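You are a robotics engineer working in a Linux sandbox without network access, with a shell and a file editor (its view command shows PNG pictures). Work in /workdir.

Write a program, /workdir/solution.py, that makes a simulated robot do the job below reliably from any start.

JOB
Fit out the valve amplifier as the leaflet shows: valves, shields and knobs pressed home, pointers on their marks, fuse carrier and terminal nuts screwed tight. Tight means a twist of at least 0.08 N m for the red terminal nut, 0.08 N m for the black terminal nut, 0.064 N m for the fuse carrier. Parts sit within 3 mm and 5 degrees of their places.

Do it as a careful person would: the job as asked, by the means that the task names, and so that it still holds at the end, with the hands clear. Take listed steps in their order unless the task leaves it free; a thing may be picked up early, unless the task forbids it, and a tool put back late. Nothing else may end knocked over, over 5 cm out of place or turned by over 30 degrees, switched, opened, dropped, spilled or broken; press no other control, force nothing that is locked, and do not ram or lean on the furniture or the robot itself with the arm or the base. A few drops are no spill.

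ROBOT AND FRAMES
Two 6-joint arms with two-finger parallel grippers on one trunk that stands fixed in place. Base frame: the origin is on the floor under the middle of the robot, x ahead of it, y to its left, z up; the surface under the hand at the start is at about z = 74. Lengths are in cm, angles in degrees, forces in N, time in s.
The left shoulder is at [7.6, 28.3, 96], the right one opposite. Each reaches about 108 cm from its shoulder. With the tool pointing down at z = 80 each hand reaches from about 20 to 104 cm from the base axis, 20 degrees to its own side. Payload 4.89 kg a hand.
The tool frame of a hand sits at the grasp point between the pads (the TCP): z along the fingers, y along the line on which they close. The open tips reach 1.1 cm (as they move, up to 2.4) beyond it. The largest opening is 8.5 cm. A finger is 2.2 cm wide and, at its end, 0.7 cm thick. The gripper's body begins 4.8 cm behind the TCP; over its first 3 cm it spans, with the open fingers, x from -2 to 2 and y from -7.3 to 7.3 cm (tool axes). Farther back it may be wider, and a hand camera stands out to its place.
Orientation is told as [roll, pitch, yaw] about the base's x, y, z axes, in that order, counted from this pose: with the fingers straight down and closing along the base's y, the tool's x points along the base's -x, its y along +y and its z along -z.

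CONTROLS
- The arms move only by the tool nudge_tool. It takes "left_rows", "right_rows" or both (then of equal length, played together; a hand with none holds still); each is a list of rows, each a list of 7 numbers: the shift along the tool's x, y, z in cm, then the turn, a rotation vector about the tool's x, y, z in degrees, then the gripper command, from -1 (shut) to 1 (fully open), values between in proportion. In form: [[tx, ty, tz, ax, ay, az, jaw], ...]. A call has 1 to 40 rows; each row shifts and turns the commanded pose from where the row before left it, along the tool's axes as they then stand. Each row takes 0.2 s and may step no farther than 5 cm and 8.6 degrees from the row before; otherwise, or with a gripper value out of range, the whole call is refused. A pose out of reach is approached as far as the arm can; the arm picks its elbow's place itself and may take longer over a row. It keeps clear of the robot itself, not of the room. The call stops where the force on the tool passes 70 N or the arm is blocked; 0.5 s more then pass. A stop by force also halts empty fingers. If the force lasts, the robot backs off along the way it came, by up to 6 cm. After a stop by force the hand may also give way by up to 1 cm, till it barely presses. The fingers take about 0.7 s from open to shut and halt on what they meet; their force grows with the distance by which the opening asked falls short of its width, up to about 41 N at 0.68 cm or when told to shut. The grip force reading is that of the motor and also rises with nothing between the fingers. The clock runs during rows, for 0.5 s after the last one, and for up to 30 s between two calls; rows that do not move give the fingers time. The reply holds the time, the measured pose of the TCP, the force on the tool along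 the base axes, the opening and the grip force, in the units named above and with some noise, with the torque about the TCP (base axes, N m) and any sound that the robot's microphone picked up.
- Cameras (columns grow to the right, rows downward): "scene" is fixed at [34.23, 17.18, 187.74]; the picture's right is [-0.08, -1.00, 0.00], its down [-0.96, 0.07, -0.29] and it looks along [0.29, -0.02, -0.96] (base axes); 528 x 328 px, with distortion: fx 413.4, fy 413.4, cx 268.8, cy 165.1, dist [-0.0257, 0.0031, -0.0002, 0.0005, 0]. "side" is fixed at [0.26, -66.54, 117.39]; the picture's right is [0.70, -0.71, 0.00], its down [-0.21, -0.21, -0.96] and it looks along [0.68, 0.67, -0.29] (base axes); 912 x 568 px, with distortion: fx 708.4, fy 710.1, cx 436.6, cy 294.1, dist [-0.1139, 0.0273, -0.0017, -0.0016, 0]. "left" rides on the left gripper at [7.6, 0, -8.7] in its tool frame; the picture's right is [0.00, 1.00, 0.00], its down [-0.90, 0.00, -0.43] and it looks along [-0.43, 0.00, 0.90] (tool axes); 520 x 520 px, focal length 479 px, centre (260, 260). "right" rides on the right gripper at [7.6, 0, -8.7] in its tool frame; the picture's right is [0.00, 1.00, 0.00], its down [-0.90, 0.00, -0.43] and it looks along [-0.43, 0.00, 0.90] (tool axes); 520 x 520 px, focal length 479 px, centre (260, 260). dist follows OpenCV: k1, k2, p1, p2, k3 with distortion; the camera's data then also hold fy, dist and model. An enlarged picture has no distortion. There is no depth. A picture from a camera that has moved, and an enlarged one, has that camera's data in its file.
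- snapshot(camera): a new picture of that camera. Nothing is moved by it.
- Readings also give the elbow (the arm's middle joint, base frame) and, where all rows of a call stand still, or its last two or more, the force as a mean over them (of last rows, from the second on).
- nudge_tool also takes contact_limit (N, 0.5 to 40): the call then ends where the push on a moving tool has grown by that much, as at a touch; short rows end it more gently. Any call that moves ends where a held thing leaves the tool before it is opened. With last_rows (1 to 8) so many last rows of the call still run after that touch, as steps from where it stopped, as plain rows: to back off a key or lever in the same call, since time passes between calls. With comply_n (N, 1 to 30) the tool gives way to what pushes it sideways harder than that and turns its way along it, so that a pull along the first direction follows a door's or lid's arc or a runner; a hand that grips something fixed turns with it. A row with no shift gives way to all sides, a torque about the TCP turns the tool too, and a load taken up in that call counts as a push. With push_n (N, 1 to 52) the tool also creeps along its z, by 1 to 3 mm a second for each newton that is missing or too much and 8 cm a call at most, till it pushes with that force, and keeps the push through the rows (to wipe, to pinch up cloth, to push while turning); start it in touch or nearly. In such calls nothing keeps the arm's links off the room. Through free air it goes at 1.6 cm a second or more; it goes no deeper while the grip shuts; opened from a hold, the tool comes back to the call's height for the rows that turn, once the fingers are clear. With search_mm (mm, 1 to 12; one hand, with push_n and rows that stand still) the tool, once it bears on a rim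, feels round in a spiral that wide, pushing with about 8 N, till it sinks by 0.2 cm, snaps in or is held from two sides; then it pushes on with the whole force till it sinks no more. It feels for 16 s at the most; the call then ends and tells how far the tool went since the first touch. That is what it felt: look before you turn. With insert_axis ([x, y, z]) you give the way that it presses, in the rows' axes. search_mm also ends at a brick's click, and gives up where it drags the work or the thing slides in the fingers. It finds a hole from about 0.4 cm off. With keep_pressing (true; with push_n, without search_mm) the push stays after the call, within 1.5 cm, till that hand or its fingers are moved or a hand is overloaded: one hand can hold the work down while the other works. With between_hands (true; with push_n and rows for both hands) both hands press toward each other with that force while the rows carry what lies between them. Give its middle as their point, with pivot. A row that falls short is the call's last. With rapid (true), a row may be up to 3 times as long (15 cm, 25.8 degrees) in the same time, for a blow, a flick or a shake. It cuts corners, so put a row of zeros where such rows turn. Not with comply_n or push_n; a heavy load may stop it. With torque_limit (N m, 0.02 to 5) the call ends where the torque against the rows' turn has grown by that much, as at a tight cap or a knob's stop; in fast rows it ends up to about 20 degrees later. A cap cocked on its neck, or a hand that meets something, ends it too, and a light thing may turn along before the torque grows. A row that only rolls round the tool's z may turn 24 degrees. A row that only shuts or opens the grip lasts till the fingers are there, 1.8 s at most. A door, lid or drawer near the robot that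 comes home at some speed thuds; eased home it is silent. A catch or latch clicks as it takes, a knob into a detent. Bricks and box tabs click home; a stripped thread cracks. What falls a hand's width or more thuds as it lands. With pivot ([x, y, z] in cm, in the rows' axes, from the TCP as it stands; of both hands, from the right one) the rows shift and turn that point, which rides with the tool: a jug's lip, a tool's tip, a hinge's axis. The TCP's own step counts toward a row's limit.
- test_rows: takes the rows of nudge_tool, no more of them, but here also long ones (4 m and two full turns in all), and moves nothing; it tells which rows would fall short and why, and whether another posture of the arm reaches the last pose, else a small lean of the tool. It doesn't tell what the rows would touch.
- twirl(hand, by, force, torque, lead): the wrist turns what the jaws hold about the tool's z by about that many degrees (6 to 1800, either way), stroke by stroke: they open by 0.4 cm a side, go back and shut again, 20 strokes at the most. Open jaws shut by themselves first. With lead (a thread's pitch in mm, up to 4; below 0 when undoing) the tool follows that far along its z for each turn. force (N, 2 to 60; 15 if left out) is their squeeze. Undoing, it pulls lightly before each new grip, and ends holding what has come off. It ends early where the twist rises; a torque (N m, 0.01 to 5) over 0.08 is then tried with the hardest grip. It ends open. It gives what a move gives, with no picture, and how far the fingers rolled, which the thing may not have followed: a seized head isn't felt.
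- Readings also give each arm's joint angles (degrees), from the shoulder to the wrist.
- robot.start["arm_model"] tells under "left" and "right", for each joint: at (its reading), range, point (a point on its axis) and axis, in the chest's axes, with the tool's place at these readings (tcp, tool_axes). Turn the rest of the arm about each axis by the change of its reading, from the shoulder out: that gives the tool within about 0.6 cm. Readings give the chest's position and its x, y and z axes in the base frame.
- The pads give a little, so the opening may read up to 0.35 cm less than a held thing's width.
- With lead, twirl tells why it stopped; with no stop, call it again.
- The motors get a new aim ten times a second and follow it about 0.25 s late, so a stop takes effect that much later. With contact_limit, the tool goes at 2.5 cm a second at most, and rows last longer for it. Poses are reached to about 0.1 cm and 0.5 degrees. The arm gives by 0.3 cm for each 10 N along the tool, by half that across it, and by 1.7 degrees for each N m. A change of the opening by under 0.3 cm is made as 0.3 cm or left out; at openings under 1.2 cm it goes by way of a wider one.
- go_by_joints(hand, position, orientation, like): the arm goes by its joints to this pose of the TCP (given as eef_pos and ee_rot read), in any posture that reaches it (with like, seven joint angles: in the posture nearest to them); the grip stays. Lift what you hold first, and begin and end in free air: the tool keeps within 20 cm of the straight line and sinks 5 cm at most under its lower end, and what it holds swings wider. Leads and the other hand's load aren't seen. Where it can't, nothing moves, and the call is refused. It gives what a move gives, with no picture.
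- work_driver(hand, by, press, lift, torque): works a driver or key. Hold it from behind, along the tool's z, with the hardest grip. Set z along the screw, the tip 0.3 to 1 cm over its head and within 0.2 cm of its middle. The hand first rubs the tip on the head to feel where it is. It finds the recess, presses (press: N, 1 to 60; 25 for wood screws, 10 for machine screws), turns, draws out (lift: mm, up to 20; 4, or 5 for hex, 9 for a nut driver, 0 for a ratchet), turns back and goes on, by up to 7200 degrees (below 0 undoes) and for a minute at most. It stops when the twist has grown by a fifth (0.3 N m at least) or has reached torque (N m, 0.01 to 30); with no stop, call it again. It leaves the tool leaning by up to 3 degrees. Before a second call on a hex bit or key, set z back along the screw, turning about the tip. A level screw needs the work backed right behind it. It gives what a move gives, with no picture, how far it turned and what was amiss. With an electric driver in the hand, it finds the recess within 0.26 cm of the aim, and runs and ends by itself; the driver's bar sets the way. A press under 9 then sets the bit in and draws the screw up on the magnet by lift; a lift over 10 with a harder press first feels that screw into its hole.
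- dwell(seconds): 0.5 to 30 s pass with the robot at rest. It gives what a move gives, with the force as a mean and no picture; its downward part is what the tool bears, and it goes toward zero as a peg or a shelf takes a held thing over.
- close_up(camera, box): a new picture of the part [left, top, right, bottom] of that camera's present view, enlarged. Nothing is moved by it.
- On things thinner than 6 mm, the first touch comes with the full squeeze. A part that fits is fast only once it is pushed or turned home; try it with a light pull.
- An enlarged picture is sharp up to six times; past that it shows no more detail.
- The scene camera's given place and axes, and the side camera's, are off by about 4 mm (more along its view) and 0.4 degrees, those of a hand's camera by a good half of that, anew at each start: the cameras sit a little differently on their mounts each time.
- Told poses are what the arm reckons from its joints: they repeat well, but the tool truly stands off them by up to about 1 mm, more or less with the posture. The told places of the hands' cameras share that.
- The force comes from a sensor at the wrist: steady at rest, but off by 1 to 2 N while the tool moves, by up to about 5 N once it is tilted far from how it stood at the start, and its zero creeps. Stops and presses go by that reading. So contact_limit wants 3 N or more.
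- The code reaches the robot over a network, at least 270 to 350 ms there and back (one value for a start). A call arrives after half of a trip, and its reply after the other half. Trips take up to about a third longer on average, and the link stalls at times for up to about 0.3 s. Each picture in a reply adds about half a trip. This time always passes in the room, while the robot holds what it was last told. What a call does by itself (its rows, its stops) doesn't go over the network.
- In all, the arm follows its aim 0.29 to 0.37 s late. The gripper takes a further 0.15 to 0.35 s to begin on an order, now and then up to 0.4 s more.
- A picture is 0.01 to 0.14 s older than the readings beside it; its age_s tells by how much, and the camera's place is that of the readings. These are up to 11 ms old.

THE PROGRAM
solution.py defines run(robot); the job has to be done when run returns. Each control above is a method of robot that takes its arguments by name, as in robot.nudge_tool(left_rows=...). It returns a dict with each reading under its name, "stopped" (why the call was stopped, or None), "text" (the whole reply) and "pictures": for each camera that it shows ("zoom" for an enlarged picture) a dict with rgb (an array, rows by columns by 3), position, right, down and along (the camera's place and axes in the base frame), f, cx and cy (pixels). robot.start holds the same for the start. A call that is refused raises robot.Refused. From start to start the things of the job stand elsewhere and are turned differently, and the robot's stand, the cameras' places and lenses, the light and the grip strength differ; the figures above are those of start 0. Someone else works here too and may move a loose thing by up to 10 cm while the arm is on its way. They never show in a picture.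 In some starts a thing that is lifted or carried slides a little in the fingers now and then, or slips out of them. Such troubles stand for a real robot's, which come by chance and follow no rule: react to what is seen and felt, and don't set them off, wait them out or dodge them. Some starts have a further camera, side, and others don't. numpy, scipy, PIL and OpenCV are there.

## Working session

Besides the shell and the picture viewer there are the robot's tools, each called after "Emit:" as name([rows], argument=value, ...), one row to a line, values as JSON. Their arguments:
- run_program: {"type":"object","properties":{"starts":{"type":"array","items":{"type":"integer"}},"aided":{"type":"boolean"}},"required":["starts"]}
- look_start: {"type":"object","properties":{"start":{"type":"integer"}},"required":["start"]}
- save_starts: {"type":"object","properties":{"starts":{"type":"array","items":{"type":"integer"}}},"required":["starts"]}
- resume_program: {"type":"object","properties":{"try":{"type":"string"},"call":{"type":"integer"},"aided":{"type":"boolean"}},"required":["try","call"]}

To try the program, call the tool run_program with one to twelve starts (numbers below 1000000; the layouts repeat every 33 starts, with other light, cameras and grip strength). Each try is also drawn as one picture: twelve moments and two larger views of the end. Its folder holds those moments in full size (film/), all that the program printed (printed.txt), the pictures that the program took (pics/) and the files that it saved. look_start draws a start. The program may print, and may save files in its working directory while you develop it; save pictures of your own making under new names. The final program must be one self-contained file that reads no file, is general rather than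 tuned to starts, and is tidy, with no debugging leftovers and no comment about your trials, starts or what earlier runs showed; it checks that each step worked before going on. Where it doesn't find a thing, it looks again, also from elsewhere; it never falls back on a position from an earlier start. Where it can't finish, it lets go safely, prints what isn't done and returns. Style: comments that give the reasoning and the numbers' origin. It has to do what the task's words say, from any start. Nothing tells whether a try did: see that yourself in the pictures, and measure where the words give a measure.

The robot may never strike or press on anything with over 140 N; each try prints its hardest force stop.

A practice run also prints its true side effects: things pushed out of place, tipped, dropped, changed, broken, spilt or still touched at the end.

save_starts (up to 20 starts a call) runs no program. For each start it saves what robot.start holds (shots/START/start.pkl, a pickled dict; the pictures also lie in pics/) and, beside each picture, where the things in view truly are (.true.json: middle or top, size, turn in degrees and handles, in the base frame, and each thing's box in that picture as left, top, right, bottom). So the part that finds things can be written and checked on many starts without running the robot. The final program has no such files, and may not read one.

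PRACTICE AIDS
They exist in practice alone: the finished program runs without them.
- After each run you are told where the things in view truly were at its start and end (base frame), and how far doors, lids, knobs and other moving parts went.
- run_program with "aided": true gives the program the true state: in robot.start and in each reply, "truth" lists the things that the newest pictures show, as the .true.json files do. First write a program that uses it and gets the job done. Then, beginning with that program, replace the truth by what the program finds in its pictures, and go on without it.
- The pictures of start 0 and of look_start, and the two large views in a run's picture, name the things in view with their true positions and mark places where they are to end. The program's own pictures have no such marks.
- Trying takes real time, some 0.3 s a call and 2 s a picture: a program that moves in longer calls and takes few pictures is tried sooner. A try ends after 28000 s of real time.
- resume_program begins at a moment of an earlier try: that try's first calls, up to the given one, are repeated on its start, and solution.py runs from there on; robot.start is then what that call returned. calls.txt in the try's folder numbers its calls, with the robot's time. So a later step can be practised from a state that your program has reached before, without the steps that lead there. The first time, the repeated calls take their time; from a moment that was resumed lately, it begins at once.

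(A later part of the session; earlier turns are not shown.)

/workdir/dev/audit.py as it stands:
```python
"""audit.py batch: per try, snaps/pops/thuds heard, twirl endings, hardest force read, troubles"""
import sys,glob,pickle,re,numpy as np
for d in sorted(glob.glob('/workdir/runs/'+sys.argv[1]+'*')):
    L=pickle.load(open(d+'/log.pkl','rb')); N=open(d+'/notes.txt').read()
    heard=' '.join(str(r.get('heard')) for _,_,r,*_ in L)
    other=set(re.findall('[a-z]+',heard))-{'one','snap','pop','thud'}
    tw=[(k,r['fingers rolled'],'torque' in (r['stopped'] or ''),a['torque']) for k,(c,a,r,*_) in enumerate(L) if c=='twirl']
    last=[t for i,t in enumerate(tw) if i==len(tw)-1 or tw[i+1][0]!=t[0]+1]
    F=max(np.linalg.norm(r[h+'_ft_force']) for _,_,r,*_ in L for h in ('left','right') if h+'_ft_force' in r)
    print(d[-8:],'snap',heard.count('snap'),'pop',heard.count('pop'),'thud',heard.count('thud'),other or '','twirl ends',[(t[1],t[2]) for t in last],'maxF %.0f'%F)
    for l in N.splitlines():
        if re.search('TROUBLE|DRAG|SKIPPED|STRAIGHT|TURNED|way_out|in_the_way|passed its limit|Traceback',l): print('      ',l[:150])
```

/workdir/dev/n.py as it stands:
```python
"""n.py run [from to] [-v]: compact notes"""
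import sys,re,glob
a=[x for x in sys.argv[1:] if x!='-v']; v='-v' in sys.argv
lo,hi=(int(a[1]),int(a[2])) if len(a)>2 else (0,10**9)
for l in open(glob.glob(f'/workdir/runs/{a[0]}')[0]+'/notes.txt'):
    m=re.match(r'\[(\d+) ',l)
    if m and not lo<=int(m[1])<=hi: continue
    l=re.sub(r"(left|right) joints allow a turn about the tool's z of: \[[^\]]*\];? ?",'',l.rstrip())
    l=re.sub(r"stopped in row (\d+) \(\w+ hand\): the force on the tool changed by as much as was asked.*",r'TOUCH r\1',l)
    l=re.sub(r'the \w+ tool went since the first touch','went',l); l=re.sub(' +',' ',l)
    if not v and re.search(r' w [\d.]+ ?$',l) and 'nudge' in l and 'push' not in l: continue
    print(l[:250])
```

Emit:
run_program(starts=[398,399,402,405,408,412,414,419,421,423,426,427])

```text
start 398: the program ran to its end; ended at 1484 s after 417 calls; force stops 0; side effects: none; picture: runs/026_start398/film.png
truly, at the start (base frame, cm): rectifier valve middle [93.5, 19.5, 80.2], turned 25.0 degrees; power valve middle [93.4, 26.7, 76.4], turned -151.0 degrees; power valve middle [89.0, 11.0, 79.9], turned -90.0 degrees; power valve middle [87.8, -49.1, 76.4], turned 137.0 degrees; power valve middle [80.1, -55.6, 75.9], turned 132.0 degrees; small valve middle [79.0, 21.5, 79.0], turned -90.0 degrees; valve shield middle [64.8, 12.6, 76.2], turned -6.0 degrees; small valve middle [79.0, -37.0, 79.0], turned -90.0 degrees; valve shield middle [89.5, -54.4, 75.9], turned -33.0 degrees; pointer knob middle [56.6, -34.7, 74.9], turned 13.0 degrees; pointer knob middle [65.0, -36.2, 75.7], turned 149.0 degrees; pointer knob middle [70.3, -47.8, 75.7], turned 37.0 degrees; red terminal nut middle [68.2, 6.0, 75.5], turned -105.0 degrees; black terminal nut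 middle [66.9, -2.3, 75.5], turned 48.0 degrees; fuse carrier middle [73.4, 22.6, 75.7], turned 119.0 degrees; amplifier chassis middle [83.0, -12.0, 80.5], turned -90.0 degrees
truly, at the end (base frame, cm): rectifier valve middle [82.2, 1.0, 85.5], turned -121.0 degrees; power valve middle [82.2, -11.8, 84.9], turned -136.0 degrees; power valve middle [82.2, -5.8, 85.0], turned -45.0 degrees; power valve middle [82.2, -17.8, 84.9], turned 176.0 degrees; power valve middle [82.2, -23.8, 85.0], turned 171.0 degrees; small valve middle [76.3, -3.2, 82.9], turned -102.0 degrees; valve shield middle [76.2, -3.2, 83.1], turned 100.0 degrees; small valve middle [76.2, -8.6, 82.9], turned -90.0 degrees; valve shield middle [76.2, -8.6, 83.1], turned 169.0 degrees; pointer knob middle [76.4, -14.4, 81.2], turned -90.0 degrees; pointer knob middle [76.4, -19.8, 81.2], turned -90.0 degrees; pointer knob middle [76.4, -25.2, 81.2], turned -91.0 degrees; red terminal nut middle [89.8, -19.0, 81.6], turned -175.0 degrees; black terminal nut middle [89.8, -25.0, 81.6], turned -22.0 degrees; fuse carrier middle [76.2, 2.2, 81.9], turned 66.0 degrees; yellow patch plug middle [44.7, 55.9, 74.7], turned -90.0 degrees
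The amplifier is fitted out.

start 399: the program ran to its end; ended at 1445 s after 419 calls; force stops 0; side effects: none; picture: runs/026_start399/film.png
truly, at the start (base frame, cm): rectifier valve middle [89.2, 30.0, 75.9], turned -17.0 degrees; power valve middle [84.7, 40.6, 76.3], turned 152.0 degrees; power valve middle [79.0, 26.0, 79.9], turned -90.0 degrees; power valve middle [86.6, -22.6, 76.0], turned -117.0 degrees; power valve middle [81.7, -34.5, 76.4], turned -89.0 degrees; small valve middle [69.0, 36.5, 79.0], turned -90.0 degrees; valve shield middle [53.1, 29.1, 76.2], turned 80.0 degrees; small valve middle [69.0, -22.0, 79.0], turned -90.0 degrees; valve shield middle [72.0, -31.0, 76.2], turned -124.0 degrees; pointer knob middle [50.4, -14.5, 74.9], turned 75.0 degrees; pointer knob middle [56.1, -7.3, 75.7], turned 173.0 degrees; pointer knob middle [63.5, -34.7, 75.7], turned 112.0 degrees; red terminal nut middle [62.4, 27.8, 75.5], turned -172.0 degrees; black terminal nut middle [53.6, 12.0, 75.5], turned -30.0 degrees; fuse carrier middle [70.9, 40.0, 75.7], turned -120.0 degrees; amplifier chassis middle [73.0, 3.0, 80.5], turned -90.0 degrees
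truly, at the end (base frame, cm): rectifier valve middle [72.3, 16.0, 85.5], turned -72.0 degrees; power valve middle [72.3, 9.2, 84.9], turned -131.0 degrees; power valve middle [72.3, 3.2, 84.9], turned -45.0 degrees; power valve middle [72.3, -2.8, 85.0], turned -128.0 degrees; power valve middle [72.3, -8.8, 85.0], turned -109.0 degrees; small valve middle [66.3, 11.8, 82.9], turned -90.0 degrees; valve shield middle [66.3, 11.8, 83.1], turned -93.0 degrees; small valve middle [66.3, 6.4, 82.9], turned -91.0 degrees; valve shield middle [66.3, 6.4, 83.1], turned 155.0 degrees; pointer knob middle [66.5, -4.8, 81.2], turned -90.0 degrees; pointer knob middle [66.5, 0.6, 81.2], turned -89.0 degrees; pointer knob middle [66.4, -10.2, 81.2], turned -90.0 degrees; red terminal nut middle [79.9, -4.0, 81.6], turned -169.0 degrees; black terminal nut middle [79.8, -10.0, 81.6], turned -148.0 degrees; fuse carrier middle [66.3, 17.2, 81.9], turned -129.0 degrees; yellow patch plug middle [34.7, 70.9, 74.7], turned -90.0 degrees
The amplifier is fitted out.

start 402: the program ran to its end; ended at 1560 s after 439 calls; force stops 0; side effects: none; picture: runs/026_start402/film.png
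truly, at the start (base frame, cm): rectifier valve middle [94.1, 33.2, 76.7], turned 168.0 degrees; power valve middle [93.2, 43.2, 75.6], turned 162.0 degrees; power valve middle [102.8, 18.1, 75.6], turned -39.0 degrees; power valve middle [85.5, -43.2, 76.2], turned -161.0 degrees; power valve middle [97.3, -39.3, 75.6], turned 10.0 degrees; small valve middle [79.0, 31.5, 79.0], turned -90.0 degrees; valve shield middle [67.4, 29.7, 76.2], turned 20.0 degrees; small valve middle [79.0, -27.0, 79.0], turned -90.0 degrees; valve shield middle [94.9, -29.3, 76.2], turned 100.0 degrees; pointer knob middle [60.1, -11.7, 74.9], turned 107.0 degrees; pointer knob middle [63.2, -5.5, 75.7], turned -147.0 degrees; pointer knob middle [72.9, -39.2, 75.7], turned 88.0 degrees; red terminal nut middle [69.1, 8.2, 75.5], turned 153.0 degrees; black terminal nut middle [62.9, 23.7, 75.5], turned -21.0 degrees; fuse carrier middle [79.5, 20.1, 75.7], turned -127.0 degrees; teal recital t-shirt middle [73.9, 54.0, 77.5], its own corners (two of the hem, then the upper outer ends) [[65.8, 54.5, 74.2], [73.4, 56.3, 74.1], [75.5, 44.1, 74.1], [67.8, 61.3, 74.3]], the middle of its top edge [83.1, 48.7, 74.2], 17% lying open
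truly, at the end (base frame, cm): rectifier valve middle [82.2, 11.0, 85.5], turned 60.0 degrees; power valve middle [82.2, 4.2, 84.9], turned 165.0 degrees; power valve middle [82.2, -1.8, 85.0], turned -101.0 degrees; power valve middle [82.2, -13.8, 84.9], turned 80.0 degrees; power valve middle [82.2, -7.9, 85.0], turned -138.0 degrees; small valve middle [76.2, 6.8, 82.9], turned -90.0 degrees; valve shield middle [76.2, 6.8, 83.1], turned 161.0 degrees; small valve middle [76.2, 1.4, 82.9], turned -90.0 degrees; valve shield middle [76.2, 1.4, 83.1], turned -10.0 degrees; pointer knob middle [76.4, -9.8, 81.2], turned -90.0 degrees; pointer knob middle [76.4, -4.4, 81.2], turned -90.0 degrees; pointer knob middle [76.4, -15.2, 81.2], turned -89.0 degrees; red terminal nut middle [89.8, -9.0, 81.6], turned 157.0 degrees; black terminal nut middle [89.8, -15.0, 81.6], turned -19.0 degrees; fuse carrier middle [76.2, 12.2, 81.9], turned 152.0 degrees; yellow patch plug middle [44.7, 65.9, 74.7], turned -90.0 degrees
The amplifier is fitted out.

start 405: the program ran to its end; ended at 2093 s after 668 calls; force stops 0; side effects: none; picture: runs/026_start405/film.png
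truly, at the start (base frame, cm): rectifier valve middle [87.1, 33.9, 75.9], turned 28.0 degrees; power valve middle [87.0, 22.1, 76.0], turned -92.0 degrees; power valve middle [83.8, 14.5, 76.4], turned 175.0 degrees; power valve middle [73.3, -31.7, 76.4], turned 165.0 degrees; power valve middle [73.5, -46.8, 76.3], turned 152.0 degrees; small valve middle [69.0, 26.5, 79.0], turned -90.0 degrees; valve shield middle [55.8, 24.3, 76.2], turned 27.0 degrees; small valve middle [69.0, -32.0, 79.0], turned -90.0 degrees; valve shield middle [67.4, -42.8, 76.2], turned -9.0 degrees; pointer knob middle [53.7, -25.9, 75.7], turned 149.0 degrees; pointer knob middle [40.8, -21.0, 74.9], turned -150.0 degrees; pointer knob middle [46.4, -39.1, 74.9], turned -167.0 degrees; red terminal nut middle [60.5, 26.2, 75.5], turned -12.0 degrees; black terminal nut middle [53.9, 7.9, 75.5], turned 106.0 degrees; fuse carrier middle [70.6, 15.8, 75.7], turned 139.0 degrees; teal recital t-shirt middle [63.9, 49.0, 77.5], its own corners (two of the hem, then the upper outer ends) [[55.8, 49.5, 74.2], [63.4, 51.3, 74.1], [65.5, 39.1, 74.1], [57.8, 56.3, 74.3]], the middle of its top edge [73.1, 43.7, 74.2], 17% lying open
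truly, at the end (base frame, cm): rectifier valve middle [72.3, 6.0, 85.5], turned 15.0 degrees; power valve middle [72.2, -0.8, 85.0], turned -136.0 degrees; power valve middle [72.2, -6.9, 85.0], turned -146.0 degrees; power valve middle [72.2, -12.8, 84.9], turned -115.0 degrees; power valve middle [72.2, -18.8, 85.0], turned -94.0 degrees; small valve middle [66.2, 1.7, 82.9], turned -89.0 degrees; valve shield middle [66.2, 1.8, 83.1], turned -82.0 degrees; small valve middle [66.3, -3.6, 82.9], turned -90.0 degrees; valve shield middle [66.2, -3.6, 83.1], turned -94.0 degrees; pointer knob middle [66.4, -14.8, 81.2], turned -90.0 degrees; pointer knob middle [66.4, -9.4, 81.2], turned -90.0 degrees; pointer knob middle [66.4, -20.2, 81.2], turned -89.0 degrees; red terminal nut middle [79.8, -14.1, 81.6], turned -12.0 degrees; black terminal nut middle [79.8, -20.1, 81.6], turned -77.0 degrees; fuse carrier middle [66.3, 7.2, 81.9], turned -135.0 degrees; yellow patch plug middle [34.7, 60.9, 74.7], turned -90.0 degrees
The amplifier is fitted out.

start 408: the program ran to its end; ended at 1523 s after 444 calls; force stops 0; side effects: none; picture: runs/026_start408/film.png
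truly, at the start (base frame, cm): rectifier valve middle [99.1, 17.6, 75.9], turned -16.0 degrees; power valve middle [94.4, 24.1, 79.6], turned 118.0 degrees; power valve middle [92.3, 31.3, 76.0], turned 157.0 degrees; power valve middle [83.3, -49.1, 76.4], turned -126.0 degrees; power valve middle [82.6, -36.6, 76.4], turned -180.0 degrees; small valve middle [79.0, 21.5, 79.0], turned -90.0 degrees; valve shield middle [64.2, 21.4, 76.2], turned 87.0 degrees; small valve middle [79.0, -37.0, 79.0], turned -90.0 degrees; valve shield middle [77.1, -56.0, 75.8], turned 74.0 degrees; pointer knob middle [61.0, -30.2, 74.9], turned -102.0 degrees; pointer knob middle [67.0, -13.5, 75.7], turned 123.0 degrees; pointer knob middle [69.4, -49.1, 75.7], turned -119.0 degrees; red terminal nut middle [71.3, 8.1, 75.5], turned -114.0 degrees; black terminal nut middle [67.0, -0.3, 75.5], turned -16.0 degrees; fuse carrier middle [72.7, 27.9, 75.7], turned -115.0 degrees; teal recital t-shirt middle [73.9, 44.0, 77.5], its own corners (two of the hem, then the upper outer ends) [[65.8, 44.5, 74.2], [73.4, 46.3, 74.1], [75.5, 34.1, 74.1], [67.8, 51.3, 74.3]], the middle of its top edge [83.1, 38.7, 74.2], 17% lying open
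truly, at the end (base frame, cm): rectifier valve middle [82.2, 1.0, 85.5], turned -87.0 degrees; power valve middle [82.2, -11.8, 85.0], turned 134.0 degrees; power valve middle [82.2, -5.8, 84.9], turned -170.0 degrees; power valve middle [82.2, -23.8, 84.9], turned 13.0 degrees; power valve middle [82.2, -17.8, 85.0], turned -109.0 degrees; small valve middle [76.2, -3.2, 82.9], turned -91.0 degrees; valve shield middle [76.2, -3.2, 83.1], turned -157.0 degrees; small valve middle [76.3, -8.6, 82.9], turned -91.0 degrees; valve shield middle [76.2, -8.6, 83.1], turned 102.0 degrees; pointer knob middle [76.4, -19.8, 81.2], turned -91.0 degrees; pointer knob middle [76.4, -14.4, 81.2], turned -92.0 degrees; pointer knob middle [76.4, -25.2, 81.2], turned -89.0 degrees; red terminal nut middle [89.8, -19.0, 81.6], turned 160.0 degrees; black terminal nut middle [89.8, -25.0, 81.6], turned -116.0 degrees; fuse carrier middle [76.2, 2.2, 81.9], turned -146.0 degrees; yellow patch plug middle [44.7, 55.9, 74.7], turned -90.0 degrees
The amplifier is fitted out.

start 412: the program ran to its end; ended at 2044 s after 603 calls; force stops 0; side effects: none; picture: runs/026_start412/film.png
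truly, at the start (base frame, cm): rectifier valve middle [83.2, 47.5, 75.9], turned -86.0 degrees; power valve middle [92.9, 30.8, 76.0], turned 88.0 degrees; power valve middle [78.8, 22.3, 76.4], turned 164.0 degrees; power valve middle [87.1, -39.0, 76.4], turned 144.0 degrees; power valve middle [76.3, -45.1, 75.9], turned -141.0 degrees; small valve middle [74.0, 31.5, 79.0], turned -90.0 degrees; valve shield middle [53.8, 14.1, 75.4], turned -173.0 degrees; small valve middle [74.0, -27.0, 79.0], turned -90.0 degrees; valve shield middle [79.8, -33.1, 76.2], turned 6.0 degrees; pointer knob middle [69.4, -26.0, 75.7], turned -67.0 degrees; pointer knob middle [62.3, -7.6, 75.7], turned -175.0 degrees; pointer knob middle [70.2, -35.4, 75.7], turned -137.0 degrees; red terminal nut middle [57.7, 19.2, 75.5], turned 85.0 degrees; black terminal nut middle [55.3, 6.0, 74.7], turned 125.0 degrees; fuse carrier middle [71.0, 24.6, 75.7], turned -38.0 degrees; teal recital t-shirt middle [68.9, 54.0, 77.5], its own corners (two of the hem, then the upper outer ends) [[60.8, 54.5, 74.2], [68.4, 56.3, 74.1], [70.5, 44.2, 74.1], [62.8, 61.3, 74.3]], the middle of its top edge [78.2, 48.9, 74.2], 17% lying open
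truly, at the end (base frame, cm): rectifier valve middle [77.3, 11.0, 85.5], turned 174.0 degrees; power valve middle [77.3, 4.2, 84.9], turned -163.0 degrees; power valve middle [77.3, -1.8, 84.9], turned -135.0 degrees; power valve middle [77.3, -7.8, 84.9], turned -162.0 degrees; power valve middle [77.3, -13.8, 85.0], turned 70.0 degrees; small valve middle [71.3, 6.8, 82.9], turned -91.0 degrees; valve shield middle [71.3, 6.8, 83.1], turned -120.0 degrees; small valve middle [71.3, 1.4, 82.9], turned -91.0 degrees; valve shield middle [71.3, 1.4, 83.1], turned -109.0 degrees; pointer knob middle [71.5, -9.8, 81.2], turned -90.0 degrees; pointer knob middle [71.5, -4.4, 81.2], turned -90.0 degrees; pointer knob middle [71.5, -15.2, 81.2], turned -92.0 degrees; red terminal nut middle [84.9, -9.0, 81.6], turned -95.0 degrees; black terminal nut middle [84.9, -15.0, 81.6], turned 127.0 degrees; fuse carrier middle [71.3, 12.2, 81.9], turned 82.0 degrees; yellow patch plug middle [39.7, 65.9, 74.7], turned -90.0 degrees
The amplifier is fitted out.

start 414: the program ran to its end; ended at 1789 s after 537 calls; force stops 0; side effects: none; picture: runs/026_start414/film.png
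truly, at the start (base frame, cm): rectifier valve middle [92.5, 28.5, 76.2], turned 133.0 degrees; power valve middle [92.6, 33.6, 76.0], turned -49.0 degrees; power valve middle [84.0, 26.0, 79.9], turned -90.0 degrees; power valve middle [85.8, -37.1, 76.3], turned -38.0 degrees; power valve middle [71.2, -34.7, 76.4], turned 79.0 degrees; small valve middle [74.0, 36.5, 79.0], turned -90.0 degrees; valve shield middle [52.2, 13.5, 75.4], turned -58.0 degrees; small valve middle [74.0, -22.0, 79.0], turned -90.0 degrees; valve shield middle [79.1, -40.4, 75.4], turned -75.0 degrees; pointer knob middle [59.1, -14.4, 75.7], turned -146.0 degrees; pointer knob middle [62.3, -3.6, 75.7], turned 14.0 degrees; pointer knob middle [50.6, -30.5, 74.9], turned 81.0 degrees; red terminal nut middle [60.5, 30.5, 75.5], turned 104.0 degrees; black terminal nut middle [58.3, 14.5, 75.5], turned 1.0 degrees; fuse carrier middle [66.9, 43.9, 75.1], turned 63.0 degrees; amplifier chassis middle [78.0, 3.0, 80.5], turned -90.0 degrees
truly, at the end (base frame, cm): rectifier valve middle [77.2, 16.0, 85.5], turned 15.0 degrees; power valve middle [77.2, 3.2, 84.9], turned 120.0 degrees; power valve middle [77.2, 9.2, 84.9], turned -45.0 degrees; power valve middle [77.2, -8.8, 84.9], turned -167.0 degrees; power valve middle [77.2, -2.8, 85.0], turned 161.0 degrees; small valve middle [71.3, 11.8, 82.9], turned -90.0 degrees; valve shield middle [71.2, 11.8, 83.1], turned -165.0 degrees; small valve middle [71.2, 6.4, 82.9], turned -103.0 degrees; valve shield middle [71.2, 6.4, 83.1], turned -65.0 degrees; pointer knob middle [71.4, 0.6, 81.2], turned -90.0 degrees; pointer knob middle [71.4, -4.8, 81.2], turned -90.0 degrees; pointer knob middle [71.4, -10.2, 81.2], turned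 -92.0 degrees; red terminal nut middle [84.8, -4.0, 81.6], turned 33.0 degrees; black terminal nut middle [84.8, -10.0, 81.6], turned -101.0 degrees; fuse carrier middle [71.2, 17.2, 81.9], turned -145.0 degrees; teal recital t-shirt middle [68.9, 59.0, 77.5], its own corners (two of the hem, then the upper outer ends) [[60.8, 59.5, 74.2], [68.4, 61.3, 74.1], [70.5, 49.1, 74.1], [62.9, 66.3, 74.3]], the middle of its top edge [78.1, 53.7, 74.2], 17% lying open
The amplifier is fitted out.

start 419: the program ran to its end; ended at 1882 s after 533 calls; force stops 0; side effects: none; picture: runs/026_start419/film.png
truly, at the start (base frame, cm): rectifier valve middle [96.6, 37.4, 76.5], turned -57.0 degrees; power valve middle [94.8, 51.9, 75.6], turned 63.0 degrees; power valve middle [88.9, 45.0, 79.9], turned 102.0 degrees; power valve middle [92.2, -29.0, 76.4], turned 109.0 degrees; power valve middle [84.0, -17.4, 76.4], turned -167.0 degrees; small valve middle [79.0, 41.5, 79.0], turned -90.0 degrees; valve shield middle [73.6, 38.8, 76.2], turned 28.0 degrees; small valve middle [79.0, -17.0, 79.0], turned -90.0 degrees; valve shield middle [82.3, -25.2, 76.2], turned -24.0 degrees; pointer knob middle [61.2, 4.7, 75.3], turned 71.0 degrees; pointer knob middle [61.1, -9.0, 75.2], turned 106.0 degrees; pointer knob middle [51.4, -22.6, 74.9], turned 147.0 degrees; red terminal nut middle [60.3, 26.7, 74.7], turned 0.0 degrees; black terminal nut middle [56.3, 17.0, 74.7], turned 88.0 degrees; fuse carrier middle [63.9, 42.8, 75.7], turned -103.0 degrees; amplifier chassis middle [83.0, 8.0, 80.5], turned -90.0 degrees
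truly, at the end (base frame, cm): rectifier valve middle [82.2, 21.0, 85.5], turned 12.0 degrees; power valve middle [82.2, 8.2, 84.9], turned -124.0 degrees; power valve middle [82.2, 14.2, 84.9], turned 147.0 degrees; power valve middle [82.2, -3.8, 85.0], turned -49.0 degrees; power valve middle [82.2, 2.2, 84.9], turned -79.0 degrees; small valve middle [76.3, 16.8, 83.0], turned -86.0 degrees; valve shield middle [76.2, 16.8, 83.1], turned -42.0 degrees; small valve middle [76.3, 11.4, 82.9], turned -90.0 degrees; valve shield middle [76.2, 11.4, 83.1], turned -95.0 degrees; pointer knob middle [76.4, 5.6, 81.2], turned -90.0 degrees; pointer knob middle [76.4, 0.2, 81.2], turned -90.0 degrees; pointer knob middle [76.4, -5.2, 81.2], turned -87.0 degrees; red terminal nut middle [89.8, 1.0, 81.6], turned 97.0 degrees; black terminal nut middle [89.8, -5.0, 81.6], turned 175.0 degrees; fuse carrier middle [76.2, 22.2, 81.9], turned -150.0 degrees; yellow patch plug middle [44.7, 75.9, 74.7], turned -90.0 degrees
The amplifier is fitted out.

start 421: the program ran to its end; ended at 1687 s after 483 calls; force stops 0; side effects: none; picture: runs/026_start421/film.png
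truly, at the start (base frame, cm): rectifier valve middle [91.5, 25.1, 75.9], turned -2.0 degrees; power valve middle [73.4, 36.2, 75.6], turned -78.0 degrees; power valve middle [87.7, 13.4, 76.0], turned -81.0 degrees; power valve middle [78.9, -54.2, 76.2], turned -42.0 degrees; power valve middle [73.3, -45.7, 76.4], turned 162.0 degrees; small valve middle [69.0, 21.5, 79.0], turned -90.0 degrees; valve shield middle [45.8, 12.2, 75.4], turned -32.0 degrees; small valve middle [69.0, -37.0, 79.0], turned -90.0 degrees; valve shield middle [85.1, -45.1, 76.2], turned -67.0 degrees; pointer knob middle [57.5, -17.5, 75.7], turned -144.0 degrees; pointer knob middle [50.1, -14.7, 74.9], turned 16.0 degrees; pointer knob middle [48.5, -43.1, 74.9], turned 101.0 degrees; red terminal nut middle [56.1, 16.6, 75.5], turned 37.0 degrees; black terminal nut middle [53.5, 0.3, 75.5], turned 44.0 degrees; fuse carrier middle [58.7, 31.0, 74.9], turned 167.0 degrees; teal recital t-shirt middle [63.9, 44.0, 77.5], its own corners (two of the hem, then the upper outer ends) [[55.8, 44.5, 74.2], [63.4, 46.3, 74.1], [65.5, 34.2, 74.1], [57.8, 51.3, 74.3]], the middle of its top edge [73.2, 38.8, 74.2], 17% lying open
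truly, at the end (base frame, cm): rectifier valve middle [72.2, 1.0, 85.5], turned -165.0 degrees; power valve middle [72.2, -5.8, 85.0], turned -61.0 degrees; power valve middle [72.2, -11.8, 84.9], turned 163.0 degrees; power valve middle [72.2, -23.8, 85.0], turned -176.0 degrees; power valve middle [72.4, -17.8, 85.0], turned -176.0 degrees; small valve middle [66.3, -3.2, 82.9], turned -90.0 degrees; valve shield middle [66.2, -3.2, 83.1], turned -18.0 degrees; small valve middle [66.2, -8.6, 82.9], turned -90.0 degrees; valve shield middle [66.2, -8.6, 83.1], turned -153.0 degrees; pointer knob middle [66.4, -19.8, 81.2], turned -88.0 degrees; pointer knob middle [66.4, -14.4, 81.2], turned -90.0 degrees; pointer knob middle [66.4, -25.2, 81.2], turned -91.0 degrees; red terminal nut middle [79.8, -19.0, 81.6], turned 25.0 degrees; black terminal nut middle [79.8, -25.0, 81.6], turned 6.0 degrees; fuse carrier middle [66.2, 2.2, 81.9], turned -70.0 degrees; yellow patch plug middle [34.7, 55.9, 74.7], turned -90.0 degrees
The amplifier is fitted out.

start 423: the program ran to its end; ended at 1653 s after 456 calls; force stops 0; side effects: none; picture: runs/026_start423/film.png
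truly, at the start (base frame, cm): rectifier valve middle [84.4, 28.9, 76.7], turned -174.0 degrees; power valve middle [84.0, 38.9, 75.6], turned 5.0 degrees; power valve middle [104.2, 31.0, 75.6], turned -153.0 degrees; power valve middle [98.5, -43.8, 75.9], turned -69.0 degrees; power valve middle [93.8, -33.5, 76.4], turned 167.0 degrees; small valve middle [79.0, 26.5, 79.0], turned -90.0 degrees; valve shield middle [67.2, 7.6, 76.2], turned -17.0 degrees; small valve middle [79.0, -32.0, 79.0], turned -90.0 degrees; valve shield middle [82.5, -44.9, 76.2], turned 78.0 degrees; pointer knob middle [60.9, -26.9, 74.9], turned -151.0 degrees; pointer knob middle [62.6, -19.4, 75.7], turned 6.0 degrees; pointer knob middle [73.2, -38.0, 75.7], turned -83.0 degrees; red terminal nut middle [62.7, 6.9, 75.5], turned -75.0 degrees; black terminal nut middle [64.2, 20.4, 75.5], turned -150.0 degrees; fuse carrier middle [72.9, 17.4, 75.7], turned 157.0 degrees; teal recital t-shirt middle [73.9, 49.0, 77.5], its own corners (two of the hem, then the upper outer ends) [[65.8, 49.5, 74.2], [73.4, 51.3, 74.1], [75.5, 39.1, 74.1], [67.8, 56.3, 74.3]], the middle of its top edge [83.1, 43.7, 74.2], 17% lying open
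truly, at the end (base frame, cm): rectifier valve middle [82.3, 6.0, 85.5], turned 30.0 degrees; power valve middle [82.2, -0.8, 85.0], turned 10.0 degrees; power valve middle [82.2, -6.8, 84.9], turned 169.0 degrees; power valve middle [82.2, -18.8, 84.9], turned 162.0 degrees; power valve middle [82.2, -12.8, 84.9], turned 145.0 degrees; small valve middle [76.3, 1.8, 82.9], turned -90.0 degrees; valve shield middle [76.2, 1.8, 83.1], turned 115.0 degrees; small valve middle [76.3, -3.6, 82.9], turned -91.0 degrees; valve shield middle [76.2, -3.6, 83.1], turned 140.0 degrees; pointer knob middle [76.4, -14.8, 81.2], turned -90.0 degrees; pointer knob middle [76.4, -9.4, 81.2], turned -90.0 degrees; pointer knob middle [76.4, -20.2, 81.2], turned -90.0 degrees; red terminal nut middle [89.8, -14.0, 81.6], turned 141.0 degrees; black terminal nut middle [89.8, -20.0, 81.6], turned 117.0 degrees; fuse carrier middle [76.3, 7.2, 81.9], turned 93.0 degrees; yellow patch plug middle [44.7, 60.9, 74.7], turned -90.0 degrees
The amplifier is fitted out.

start 426: the program ran to its end; ended at 1627 s after 463 calls; force stops 0; side effects: none; picture: runs/026_start426/film.png
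truly, at the start (base frame, cm): rectifier valve middle [68.5, 28.9, 76.7], turned 10.0 degrees; power valve middle [74.0, 35.0, 79.9], turned -90.0 degrees; power valve middle [87.6, 28.6, 75.6], turned 143.0 degrees; power valve middle [74.1, -46.0, 75.6], turned 96.0 degrees; power valve middle [76.9, -49.8, 75.6], turned 82.0 degrees; small valve middle [64.0, 31.5, 79.0], turned -90.0 degrees; valve shield middle [35.9, 13.3, 75.4], turned 60.0 degrees; small valve middle [64.0, -27.0, 79.0], turned -90.0 degrees; valve shield middle [61.7, -34.4, 76.2], turned 30.0 degrees; pointer knob middle [42.9, -21.8, 74.9], turned -142.0 degrees; pointer knob middle [51.0, -6.1, 75.7], turned -37.0 degrees; pointer knob middle [37.9, -31.5, 74.9], turned 124.0 degrees; red terminal nut middle [56.3, 22.3, 75.5], turned -180.0 degrees; black terminal nut middle [44.8, 12.2, 74.9], turned 95.0 degrees; fuse carrier middle [50.6, 34.9, 75.7], turned -27.0 degrees; amplifier chassis middle [68.0, -2.0, 80.5], turned -90.0 degrees
truly, at the end (base frame, cm): rectifier valve middle [67.3, 11.0, 85.6], turned 120.0 degrees; power valve middle [67.2, 4.2, 84.9], turned -45.0 degrees; power valve middle [67.2, -1.8, 85.0], turned -66.0 degrees; power valve middle [67.2, -7.8, 85.0], turned 159.0 degrees; power valve middle [67.2, -13.8, 85.0], turned -11.0 degrees; small valve middle [61.3, 6.8, 82.9], turned -90.0 degrees; valve shield middle [61.2, 6.8, 83.1], turned -165.0 degrees; small valve middle [61.3, 1.4, 82.9], turned -90.0 degrees; valve shield middle [61.2, 1.4, 83.1], turned -158.0 degrees; pointer knob middle [61.4, -9.8, 81.2], turned -90.0 degrees; pointer knob middle [61.4, -4.4, 81.2], turned -91.0 degrees; pointer knob middle [61.4, -15.2, 81.2], turned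 -89.0 degrees; red terminal nut middle [74.8, -9.0, 81.6], turned 138.0 degrees; black terminal nut middle [74.8, -15.0, 81.6], turned 27.0 degrees; fuse carrier middle [61.2, 12.2, 81.9], turned -160.0 degrees; yellow patch plug middle [29.7, 65.9, 74.7], turned -90.0 degrees
The amplifier is fitted out.

start 427: the program ran to its end; ended at 1517 s after 431 calls; force stops 0; side effects: none; picture: runs/026_start427/film.png
truly, at the start (base frame, cm): rectifier valve middle [79.2, 25.3, 76.7], turned -9.0 degrees; power valve middle [100.1, 30.8, 75.6], turned -9.0 degrees; power valve middle [93.2, 18.1, 75.9], turned 47.0 degrees; power valve middle [66.9, -52.9, 75.6], turned 63.0 degrees; power valve middle [80.3, -43.9, 76.4], turned -136.0 degrees; small valve middle [74.0, 26.5, 79.0], turned -90.0 degrees; valve shield middle [46.5, 3.3, 75.4], turned 43.0 degrees; small valve middle [74.0, -32.0, 79.0], turned -90.0 degrees; valve shield middle [92.4, -39.8, 75.4], turned 84.0 degrees; pointer knob middle [61.4, -17.5, 75.7], turned -105.0 degrees; pointer knob middle [55.1, -24.6, 74.9], turned 166.0 degrees; pointer knob middle [68.2, -37.9, 75.7], turned 3.0 degrees; red terminal nut middle [55.1, 12.3, 74.7], turned 170.0 degrees; black terminal nut middle [63.8, 1.0, 75.5], turned 163.0 degrees; fuse carrier middle [63.6, 31.8, 75.7], turned 57.0 degrees; duster middle [72.7, -59.2, 75.6], its own corners [[85.3, -51.3, 74.1], [76.6, -57.3, 74.0], [66.4, -65.9, 74.1], [79.0, -62.9, 75.8]], 27% lying open
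truly, at the end (base frame, cm): rectifier valve middle [77.3, 6.1, 85.6], turned -15.0 degrees; power valve middle [77.3, -0.8, 84.9], turned -101.0 degrees; power valve middle [77.2, -6.8, 84.9], turned -101.0 degrees; power valve middle [77.2, -18.8, 85.0], turned 79.0 degrees; power valve middle [77.2, -12.8, 84.9], turned -124.0 degrees; small valve middle [71.3, 1.8, 82.9], turned -91.0 degrees; valve shield middle [71.3, 1.8, 83.1], turned -165.0 degrees; small valve middle [71.3, -3.6, 82.9], turned -90.0 degrees; valve shield middle [71.3, -3.6, 83.1], turned -120.0 degrees; pointer knob middle [71.4, -9.4, 81.2], turned -91.0 degrees; pointer knob middle [71.4, -14.8, 81.2], turned -90.0 degrees; pointer knob middle [71.4, -20.2, 81.2], turned -90.0 degrees; red terminal nut middle [84.8, -14.0, 81.6], turned 158.0 degrees; black terminal nut middle [84.8, -20.0, 81.6], turned 174.0 degrees; fuse carrier middle [71.3, 7.2, 81.9], turned -130.0 degrees; yellow patch plug middle [39.7, 60.9, 74.7], turned -90.0 degrees
The amplifier is fitted out.
```

```bash
cd /workdir; python dev/audit.py 026
```

```text
start398 snap 12 pop 0 thud 0  twirl ends [(1.0, True), (1.0, True), (1.0, True)] maxF 32
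start399 snap 12 pop 0 thud 0  twirl ends [(1.0, True), (1.0, True), (1.0, True)] maxF 51
start402 snap 12 pop 0 thud 0  twirl ends [(1.0, True), (0.0, True), (1.0, True)] maxF 51
start405 snap 12 pop 0 thud 0  twirl ends [(1.0, True), (9.0, True), (1.0, True)] maxF 51
       [72 t354] TROUBLE the black terminal nut has slipped out of the fingers
       [230 t712] TROUBLE the black terminal nut is nowhere to be seen
       [566 t1831] TROUBLE the power valve has slipped out of the fingers
start408 snap 12 pop 0 thud 0  twirl ends [(1.0, True), (1.0, True), (1.0, True)] maxF 51
start412 snap 12 pop 0 thud 1  twirl ends [(0.0, True), (0.0, True), (1.0, True)] maxF 50
       [51 t133] TROUBLE the red terminal nut has slipped out of the fingers
       [71 t181] TROUBLE the red terminal nut has slipped out of the fingers
       [158 t762]   way_out left 2.3 by [-1.45  0.99  0.  ] rolls True
       [167 t791]   way_out left 2.7 by [ 0.01 -3.4   0.  ] rolls False
       [179 t826]   way_out left 3.6 by [ 0.01 -3.4   0.  ] rolls False
       [269 t1136] TROUBLE the fingers shut to 0.0 cm on the pointer knob
       [308 t1231] TURNED
start414 snap 12 pop 0 thud 1  twirl ends [(1.0, True), (1.0, True), (1.0, True)] maxF 50
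       [158 t797] TROUBLE the pointer knob has slipped out of the fingers
       [215 t945] TROUBLE the pointer knob has slipped out of the fingers
start419 snap 12 pop 0 thud 0  twirl ends [(0.0, True), (0.0, True), (0.0, True)] maxF 49
       [83 t410] TROUBLE the black terminal nut has slipped out of the fingers
       [231 t1044] TROUBLE the pointer knob has slipped out of the fingers
start421 snap 12 pop 0 thud 0  twirl ends [(0.0, True), (0.0, True), (0.0, True)] maxF 51
       [72 t354] TROUBLE the black terminal nut has slipped out of the fingers
       [132 t688] TROUBLE the fuse carrier does not find its way onto the fuse holder
start423 snap 12 pop 0 thud 0  twirl ends [(1.0, True), (0.0, True), (0.0, True)] maxF 53
start426 snap 12 pop 0 thud 0  twirl ends [(0.0, True), (0.0, True), (0.0, True)] maxF 50
start427 snap 12 pop 0 thud 0  twirl ends [(1.0, True), (0.0, True), (1.0, True)] maxF 51
```

```bash
cd /workdir; echo 412; python dev/n.py 026_start412 38 100 | cut -c1-200; echo; python dev/n.py 026_start412 255 310 | cut -c1-200
```

```text
412
[38 t73] calibrate 0.78 [78.03 -1.87 73.98] yaw 0.11
[38 t73] leaflet 0.78 [15.01 0.08 0. ]
[38 t73] find_parts 15 of 15
[38 t73] == 0 red terminal nut -> red post
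[43 t109] measured(2) 0.83 red terminal nut [57.72 19.31 75.56] ax[-0. 0. 1.] moved 0.14 mark 0.50
[43 t109] plan right slant 0 lean 0 cost 0.2 w 1.96/3.06 straight True
[46 t120] confirm [0.07 0.03 0. ] 0.0 merit 0.79
[48 t127] take w 1.96 off 0.03 -0.00
[50 t132] . nudge r [71.4 8.5 92.1] F [ 0.4 -0.4 -0.8] w 0.0 heard: thud; stopped in row 9 (right hand): the held thing left the tool; the commanded pose is now the measured one
[51 t133] TROUBLE the red terminal nut has slipped out of the fingers
[58 t152] find_parts 1 of 1 red terminal nut [66.5 13.17 75.57] ax[0.01 0. 1. ]
[62 t160] measured(2) 0.73 red terminal nut [66.52 13.18 75.62] ax[-0. 0. 1.] moved 0.06 mark 0.50
[62 t160] plan left slant 15 lean 15 cost 0.6 w 1.96/3.06 straight True
[65 t166] confirm [ 0.01 -0.04 -0. ] 0.1 merit 0.80
[67 t173] take w 1.96 off 0.02 0.00
[70 t180] . nudge l [83.14 -4.99 92.54] F [ 0.3 1.2 -0.8] w 0.0 stopped in row 11 (left hand): the held thing left the tool; the commanded pose is now the measured one
[71 t181] TROUBLE the red terminal nut has slipped out of the fingers
[78 t200] find_parts 1 of 1 red terminal nut [79.25 -6.01 80.83] ax[-0.95 -0.31 -0.03]
[82 t208] measured(2) 0.61 red terminal nut [79.28 -6.06 80.86] ax[-0.95 -0.32 0.02] moved 0.07 mark 0.50
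[82 t208] plan left slant 75 lean 14 cost 3.1 w 1.96/3.06 straight False
[86 t221] confirm [-0.18 -0.03 -0. ] 0.4 merit 0.70
[88 t228] take w 1.84 off -0.03 0.00
[93 t245] . nudge l [49.26 -1.96 77.22] F [ 0.2 -0.3 1.6] w 1.84 TOUCH r9
[100 t263] measured(2) 0.72 red terminal nut [49.36 -1.81 74.88] ax[ 0.92 0.38 -0. ] moved 0.29 mark 0.50
[100 t263] plan left slant 45 lean 45 cost 1.4 w 1.96/3.06 straight True

[255 t1101] . nudge l {'push_n': 49} [ 71.37 -15.09 84.52] F [-11.5 7.3 47.7] w 0.0 heard: snap
[258 t1104] on_seat(1) [0.03 0. 0. ] tilt [0.3 0. ] yaw -1.7 edges 0.81 bare 0.19
[258 t1104] == 4 pointer knob -> treble shaft
[263 t1119] measured(2) 0.61 pointer knob [ 69.53 -25.89 75.7 ] ax[ 0. -0. 1.] moved 0.04 mark 1.00
[263 t1119] plan right slant 0 lean 0 cost 0.1 w 2.47/3.57 straight True
[265 t1126] confirm [-0.02 0.03 -0. ] 0.0 merit 0.73
[269 t1136] TROUBLE the fingers shut to 0.0 cm on the pointer knob
[273 t1143] measured(2) 0.09 pointer knob [ 69.7 -25.36 76.2 ] ax[ 0.29 0.9 -0.33] moved 0.73 mark 0.50
[273 t1143] find_parts 1 of 1 pointer knob [ 65.09 -23.14 75.73] ax[-0.01 -0. 1. ]
[277 t1151] measured(2) 0.68 pointer knob [ 65.09 -23.13 75.67] ax[-0. -0. 1.] moved 0.05 mark 1.00
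[277 t1151] plan left slant 0 lean 0 cost 0.2 w 2.47/3.57 straight True
[280 t1162] confirm [-0.07 0.02 -0. ] 0.0 merit 0.67
[282 t1169] take w 2.48 off 0.01 -0.00
[289 t1184] side 42 apart
[289 t1184] in_hand(2) foot [0.04 0.03 2.86] d [ 0.03 0.03 -0.05] turn [0. 0.5 0.1] edges [0.8, 0.83]
[290 t1189] . nudge l [71.43 -9.84 83.59] F [-0.7 0.5 1.1] w 2.48 TOUCH r20
[291 t1191] . nudge l {'push_n': 30} [71.43 -9.79 83.24] F [-4.6 4.8 27.6] w 2.44 heard: snap
[295 t1197] on_seat(1) [ 0.01 -0.01 -0.01] tilt [0.1 0.1] yaw -4.4 edges 0.79 bare 0.14
[298 t1208] on_seat(2) [ 0.01 -0.01 -0. ] tilt [0. 0.1] yaw -4.6 edges 0.78 bare 0.09
[300 t1212] on_seat(3) [ 0.02 -0.01 -0.01] tilt [0. 0.1] yaw -4.4 edges 0.76 bare 0.08
[308 t1231] TURNED
[309 t1231] on_seat(1) [ 0.01 -0.01 -0.02] tilt [0.2 0.2] yaw -0.1 edges 0.77 bare 0.22
[309 t1231] == 5 pointer knob -> bass shaft
```

```bash
cd /workdir; echo 405; python dev/n.py 026_start405 60 262 | cut -c1-200
```

```text
405
[64 t329] measured(2) 0.57 black terminal nut [53.95 7.8 75.55] ax[ 0. -0. 1.] moved 0.17 mark 0.50
[64 t329] plan right slant 0 lean 0 cost 0.2 w 1.96/3.06 straight True
[67 t340] confirm [-0.03 -0.06 -0. ] 0.1 merit 0.70
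[69 t347] take w 2.00 off -0.03 -0.00
[71 t353] . nudge r [ 76.27 -13.72 87.09] F [-0.2 -0.2 -0.3] w 0.0 stopped in row 13 (right hand): the held thing left the tool; the commanded pose is now the measured one
[72 t354] TROUBLE the black terminal nut has slipped out of the fingers
[78 t366] find_parts 0 of 1
[116 t442] find_parts 13 of 14
[154 t534] find_parts 13 of 14
[192 t623] find_parts 13 of 14
[230 t712] find_parts 13 of 14
[230 t712] TROUBLE the black terminal nut is nowhere to be seen
```

```bash
cd /workdir; python dev/n.py 026_start405 230 330 | cut -c1-200; cat dev/v.py; ls runs/026_start405 runs/026_start405/pics | head -20
```

```text
[230 t712] find_parts 13 of 14
[230 t712] TROUBLE the black terminal nut is nowhere to be seen
[268 t801] find_parts 14 of 14
[272 t824] measured(2) 0.35 black terminal nut [72.24 -8.24 81.94] ax[ 0. -0. 1.] moved 0.22 mark 0.50
[274 t828] measured(3) 0.35 black terminal nut [72.25 -8.25 81.91] ax[ 0. -0. 1.] moved 0.19 mark 0.50
[276 t831] measured(4) 0.35 black terminal nut [72.26 -8.26 81.91] ax[ 0. -0. 1.] moved 0.19 mark 0.50
[276 t831] plan right slant 0 lean 0 cost 0.2 w 1.96/3.06 straight True
[278 t841] confirm [-0.03 -0.03 -0. ] 0.1 merit 0.28
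[280 t848] take w 1.97 off -0.01 -0.00
[284 t858] side NONE
[284 t858] in_hand(1) foot [-0.04 0.01 2.8 ] d [-0.01 0.01 0.02] turn [ 0.1 -0.9 0. ] edges [0.81]
[285 t863] . nudge r [ 79.75 -20.02 84.21] F [-0.3 -0.6 0.8] w 1.97 TOUCH r16
[286 t926] . twirl r {'by': 1800} [ 79.76 -20.05 84.01] F [ 0.2 -0.1 -0.3] w 2.96 fingers rolled: 1040.0; strokes: 7
[287 t988] . twirl r {'by': 1800} [ 79.8 -19.99 83.79] F [-0.2 -0.6 -0.3] w 2.84 fingers rolled: 900.0; strokes: 6
[288 t1023] . twirl r {'by': 1800} [ 79.75 -20.04 83.75] F [-0.1 -0.6 0.2] w 2.81 fingers rolled: 227.0; strokes: 4; stopped: the twist at the wrist rose to the torque asked for
[289 t1035] . twirl r {'by': 1800} [ 79.75 -20.04 83.76] F [-0.4 -0.8 -0.4] w 2.96 fingers rolled: 9.0; strokes: 2; stopped: the twist at the wrist rose to the torque asked for
[291 t1038] on_seat(1) [-0. -0.01 -0.04] tilt [0.3 0.1] yaw -0.0 edges 0.80 bare 0.26
[291 t1038] == 2 fuse carrier -> fuse holder
[296 t1052] measured(2) 0.53 fuse carrier [70.64 15.8 75.73] ax[-0.67 -0.75 -0. ] moved 0.13 mark 0.50
[296 t1052] plan left slant ends lean 6 cost 1.6 w 3.4/3.90 straight False
[298 t1061] confirm [ 0.02 0.01 -0. ] 0.4 merit 0.71
[300 t1068] take w 3.39 off -0.05 1.00
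[304 t1085] . nudge l [48.33 -1.01 76.49] F [-0.6 -0.7 0.3] w 3.39 TOUCH r9
[311 t1103] measured(2) 0.62 fuse carrier [48.28 -1.16 74.8 ] ax[ 0.92 -0.39 0.01] moved 0.14 mark 0.50
[311 t1103] plan right slant 60 lean 29 cost 1.9 w 1.77/2.87 straight True
[313 t1110] confirm [ 0.03 0.03 -0. ] 0.4 merit 0.62
[315 t1116] take w 1.71 off -0.01 0.00
[322 t1135] side 92 apart
[322 t1135] in_hand(2) foot [ 1.66 -0.01 3.66] d [-0.1 -0.01 0.14] turn [ 0. -1.7 -0.1] edges [0.65, 0.69]
[323 t1139] . nudge r [64.97 5.44 85.4 ] F [-0.5 -0.7 -3. ] w 1.71 TOUCH r14
[324 t1141] . nudge r {'push_n': 7} [64.94 5.42 83.81] F [1. 2.1 8.2] w 1.71
[328 t1147] on_seat(1) [0.01 0.01 0.31] tilt [-0. -0.] yaw -0.0 edges 0.73 bare 0.22
"""v.py run call[,call..] [x,y,z width]: the snapshots at these calls (optionally cropped round a point) -> view/a.png"""
from D import *
run=glob.glob('/workdir/runs/'+sys.argv[1])[0]; calls=list(map(int,sys.argv[2].split(',')))
log=pickle.load(open(run+'/log.pkl','rb')); files=sorted((f for f in glob.glob(run+'/pics/*.png') if '/000_' not in f),key=lambda f:int(os.path.basename(f).split('_')[0]))
idx={}; k=0
for i,(c,a,r,*_) in enumerate(log):
    for name,p in r['pictures'].items(): idx[i+1]=(files[k],name,p); k+=1
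ims=[]
for c in calls:
    c=max(i for i in idx if i<=c); f,h,p=idx[c]; p=dict(p); p['rgb']=cv2.imread(f)[...,::-1]; v=View(p,h); v.rgb=p['rgb']
    if len(sys.argv)>3:
        pt=place(v.tool,np.array([[0,0,2.5]]))[0] if sys.argv[3]=='tip' else np.array(list(map(float,sys.argv[3].split(','))))
        im=draw(v,[],crop=(pt,float(sys.argv[4])))
    else: im=draw(v,[],scale=0.8)
    cv2.putText(im,f'{c} {h}',(4,14),0,0.5,(0,255,255),1); ims.append(im)
n=min(3,len(ims)) if len(ims)!=4 else 2
while len(ims)%n: ims.append(0*ims[0])
cv2.imwrite('/workdir/view/'+os.environ.get('O','a')+'.png',np.vstack([np.hstack(ims[i:i+n]) for i in range(0,len(ims),n)]))
runs/026_start405:
calls.txt
film
film.png
log.pkl
notes.txt
pics
printed.txt
solution.py
states.pkl

runs/026_start405/pics:
000_left.json
000_left.png
000_right.json
000_right.png
000_scene.json
000_scene.png
000_side.json
000_side.png
```

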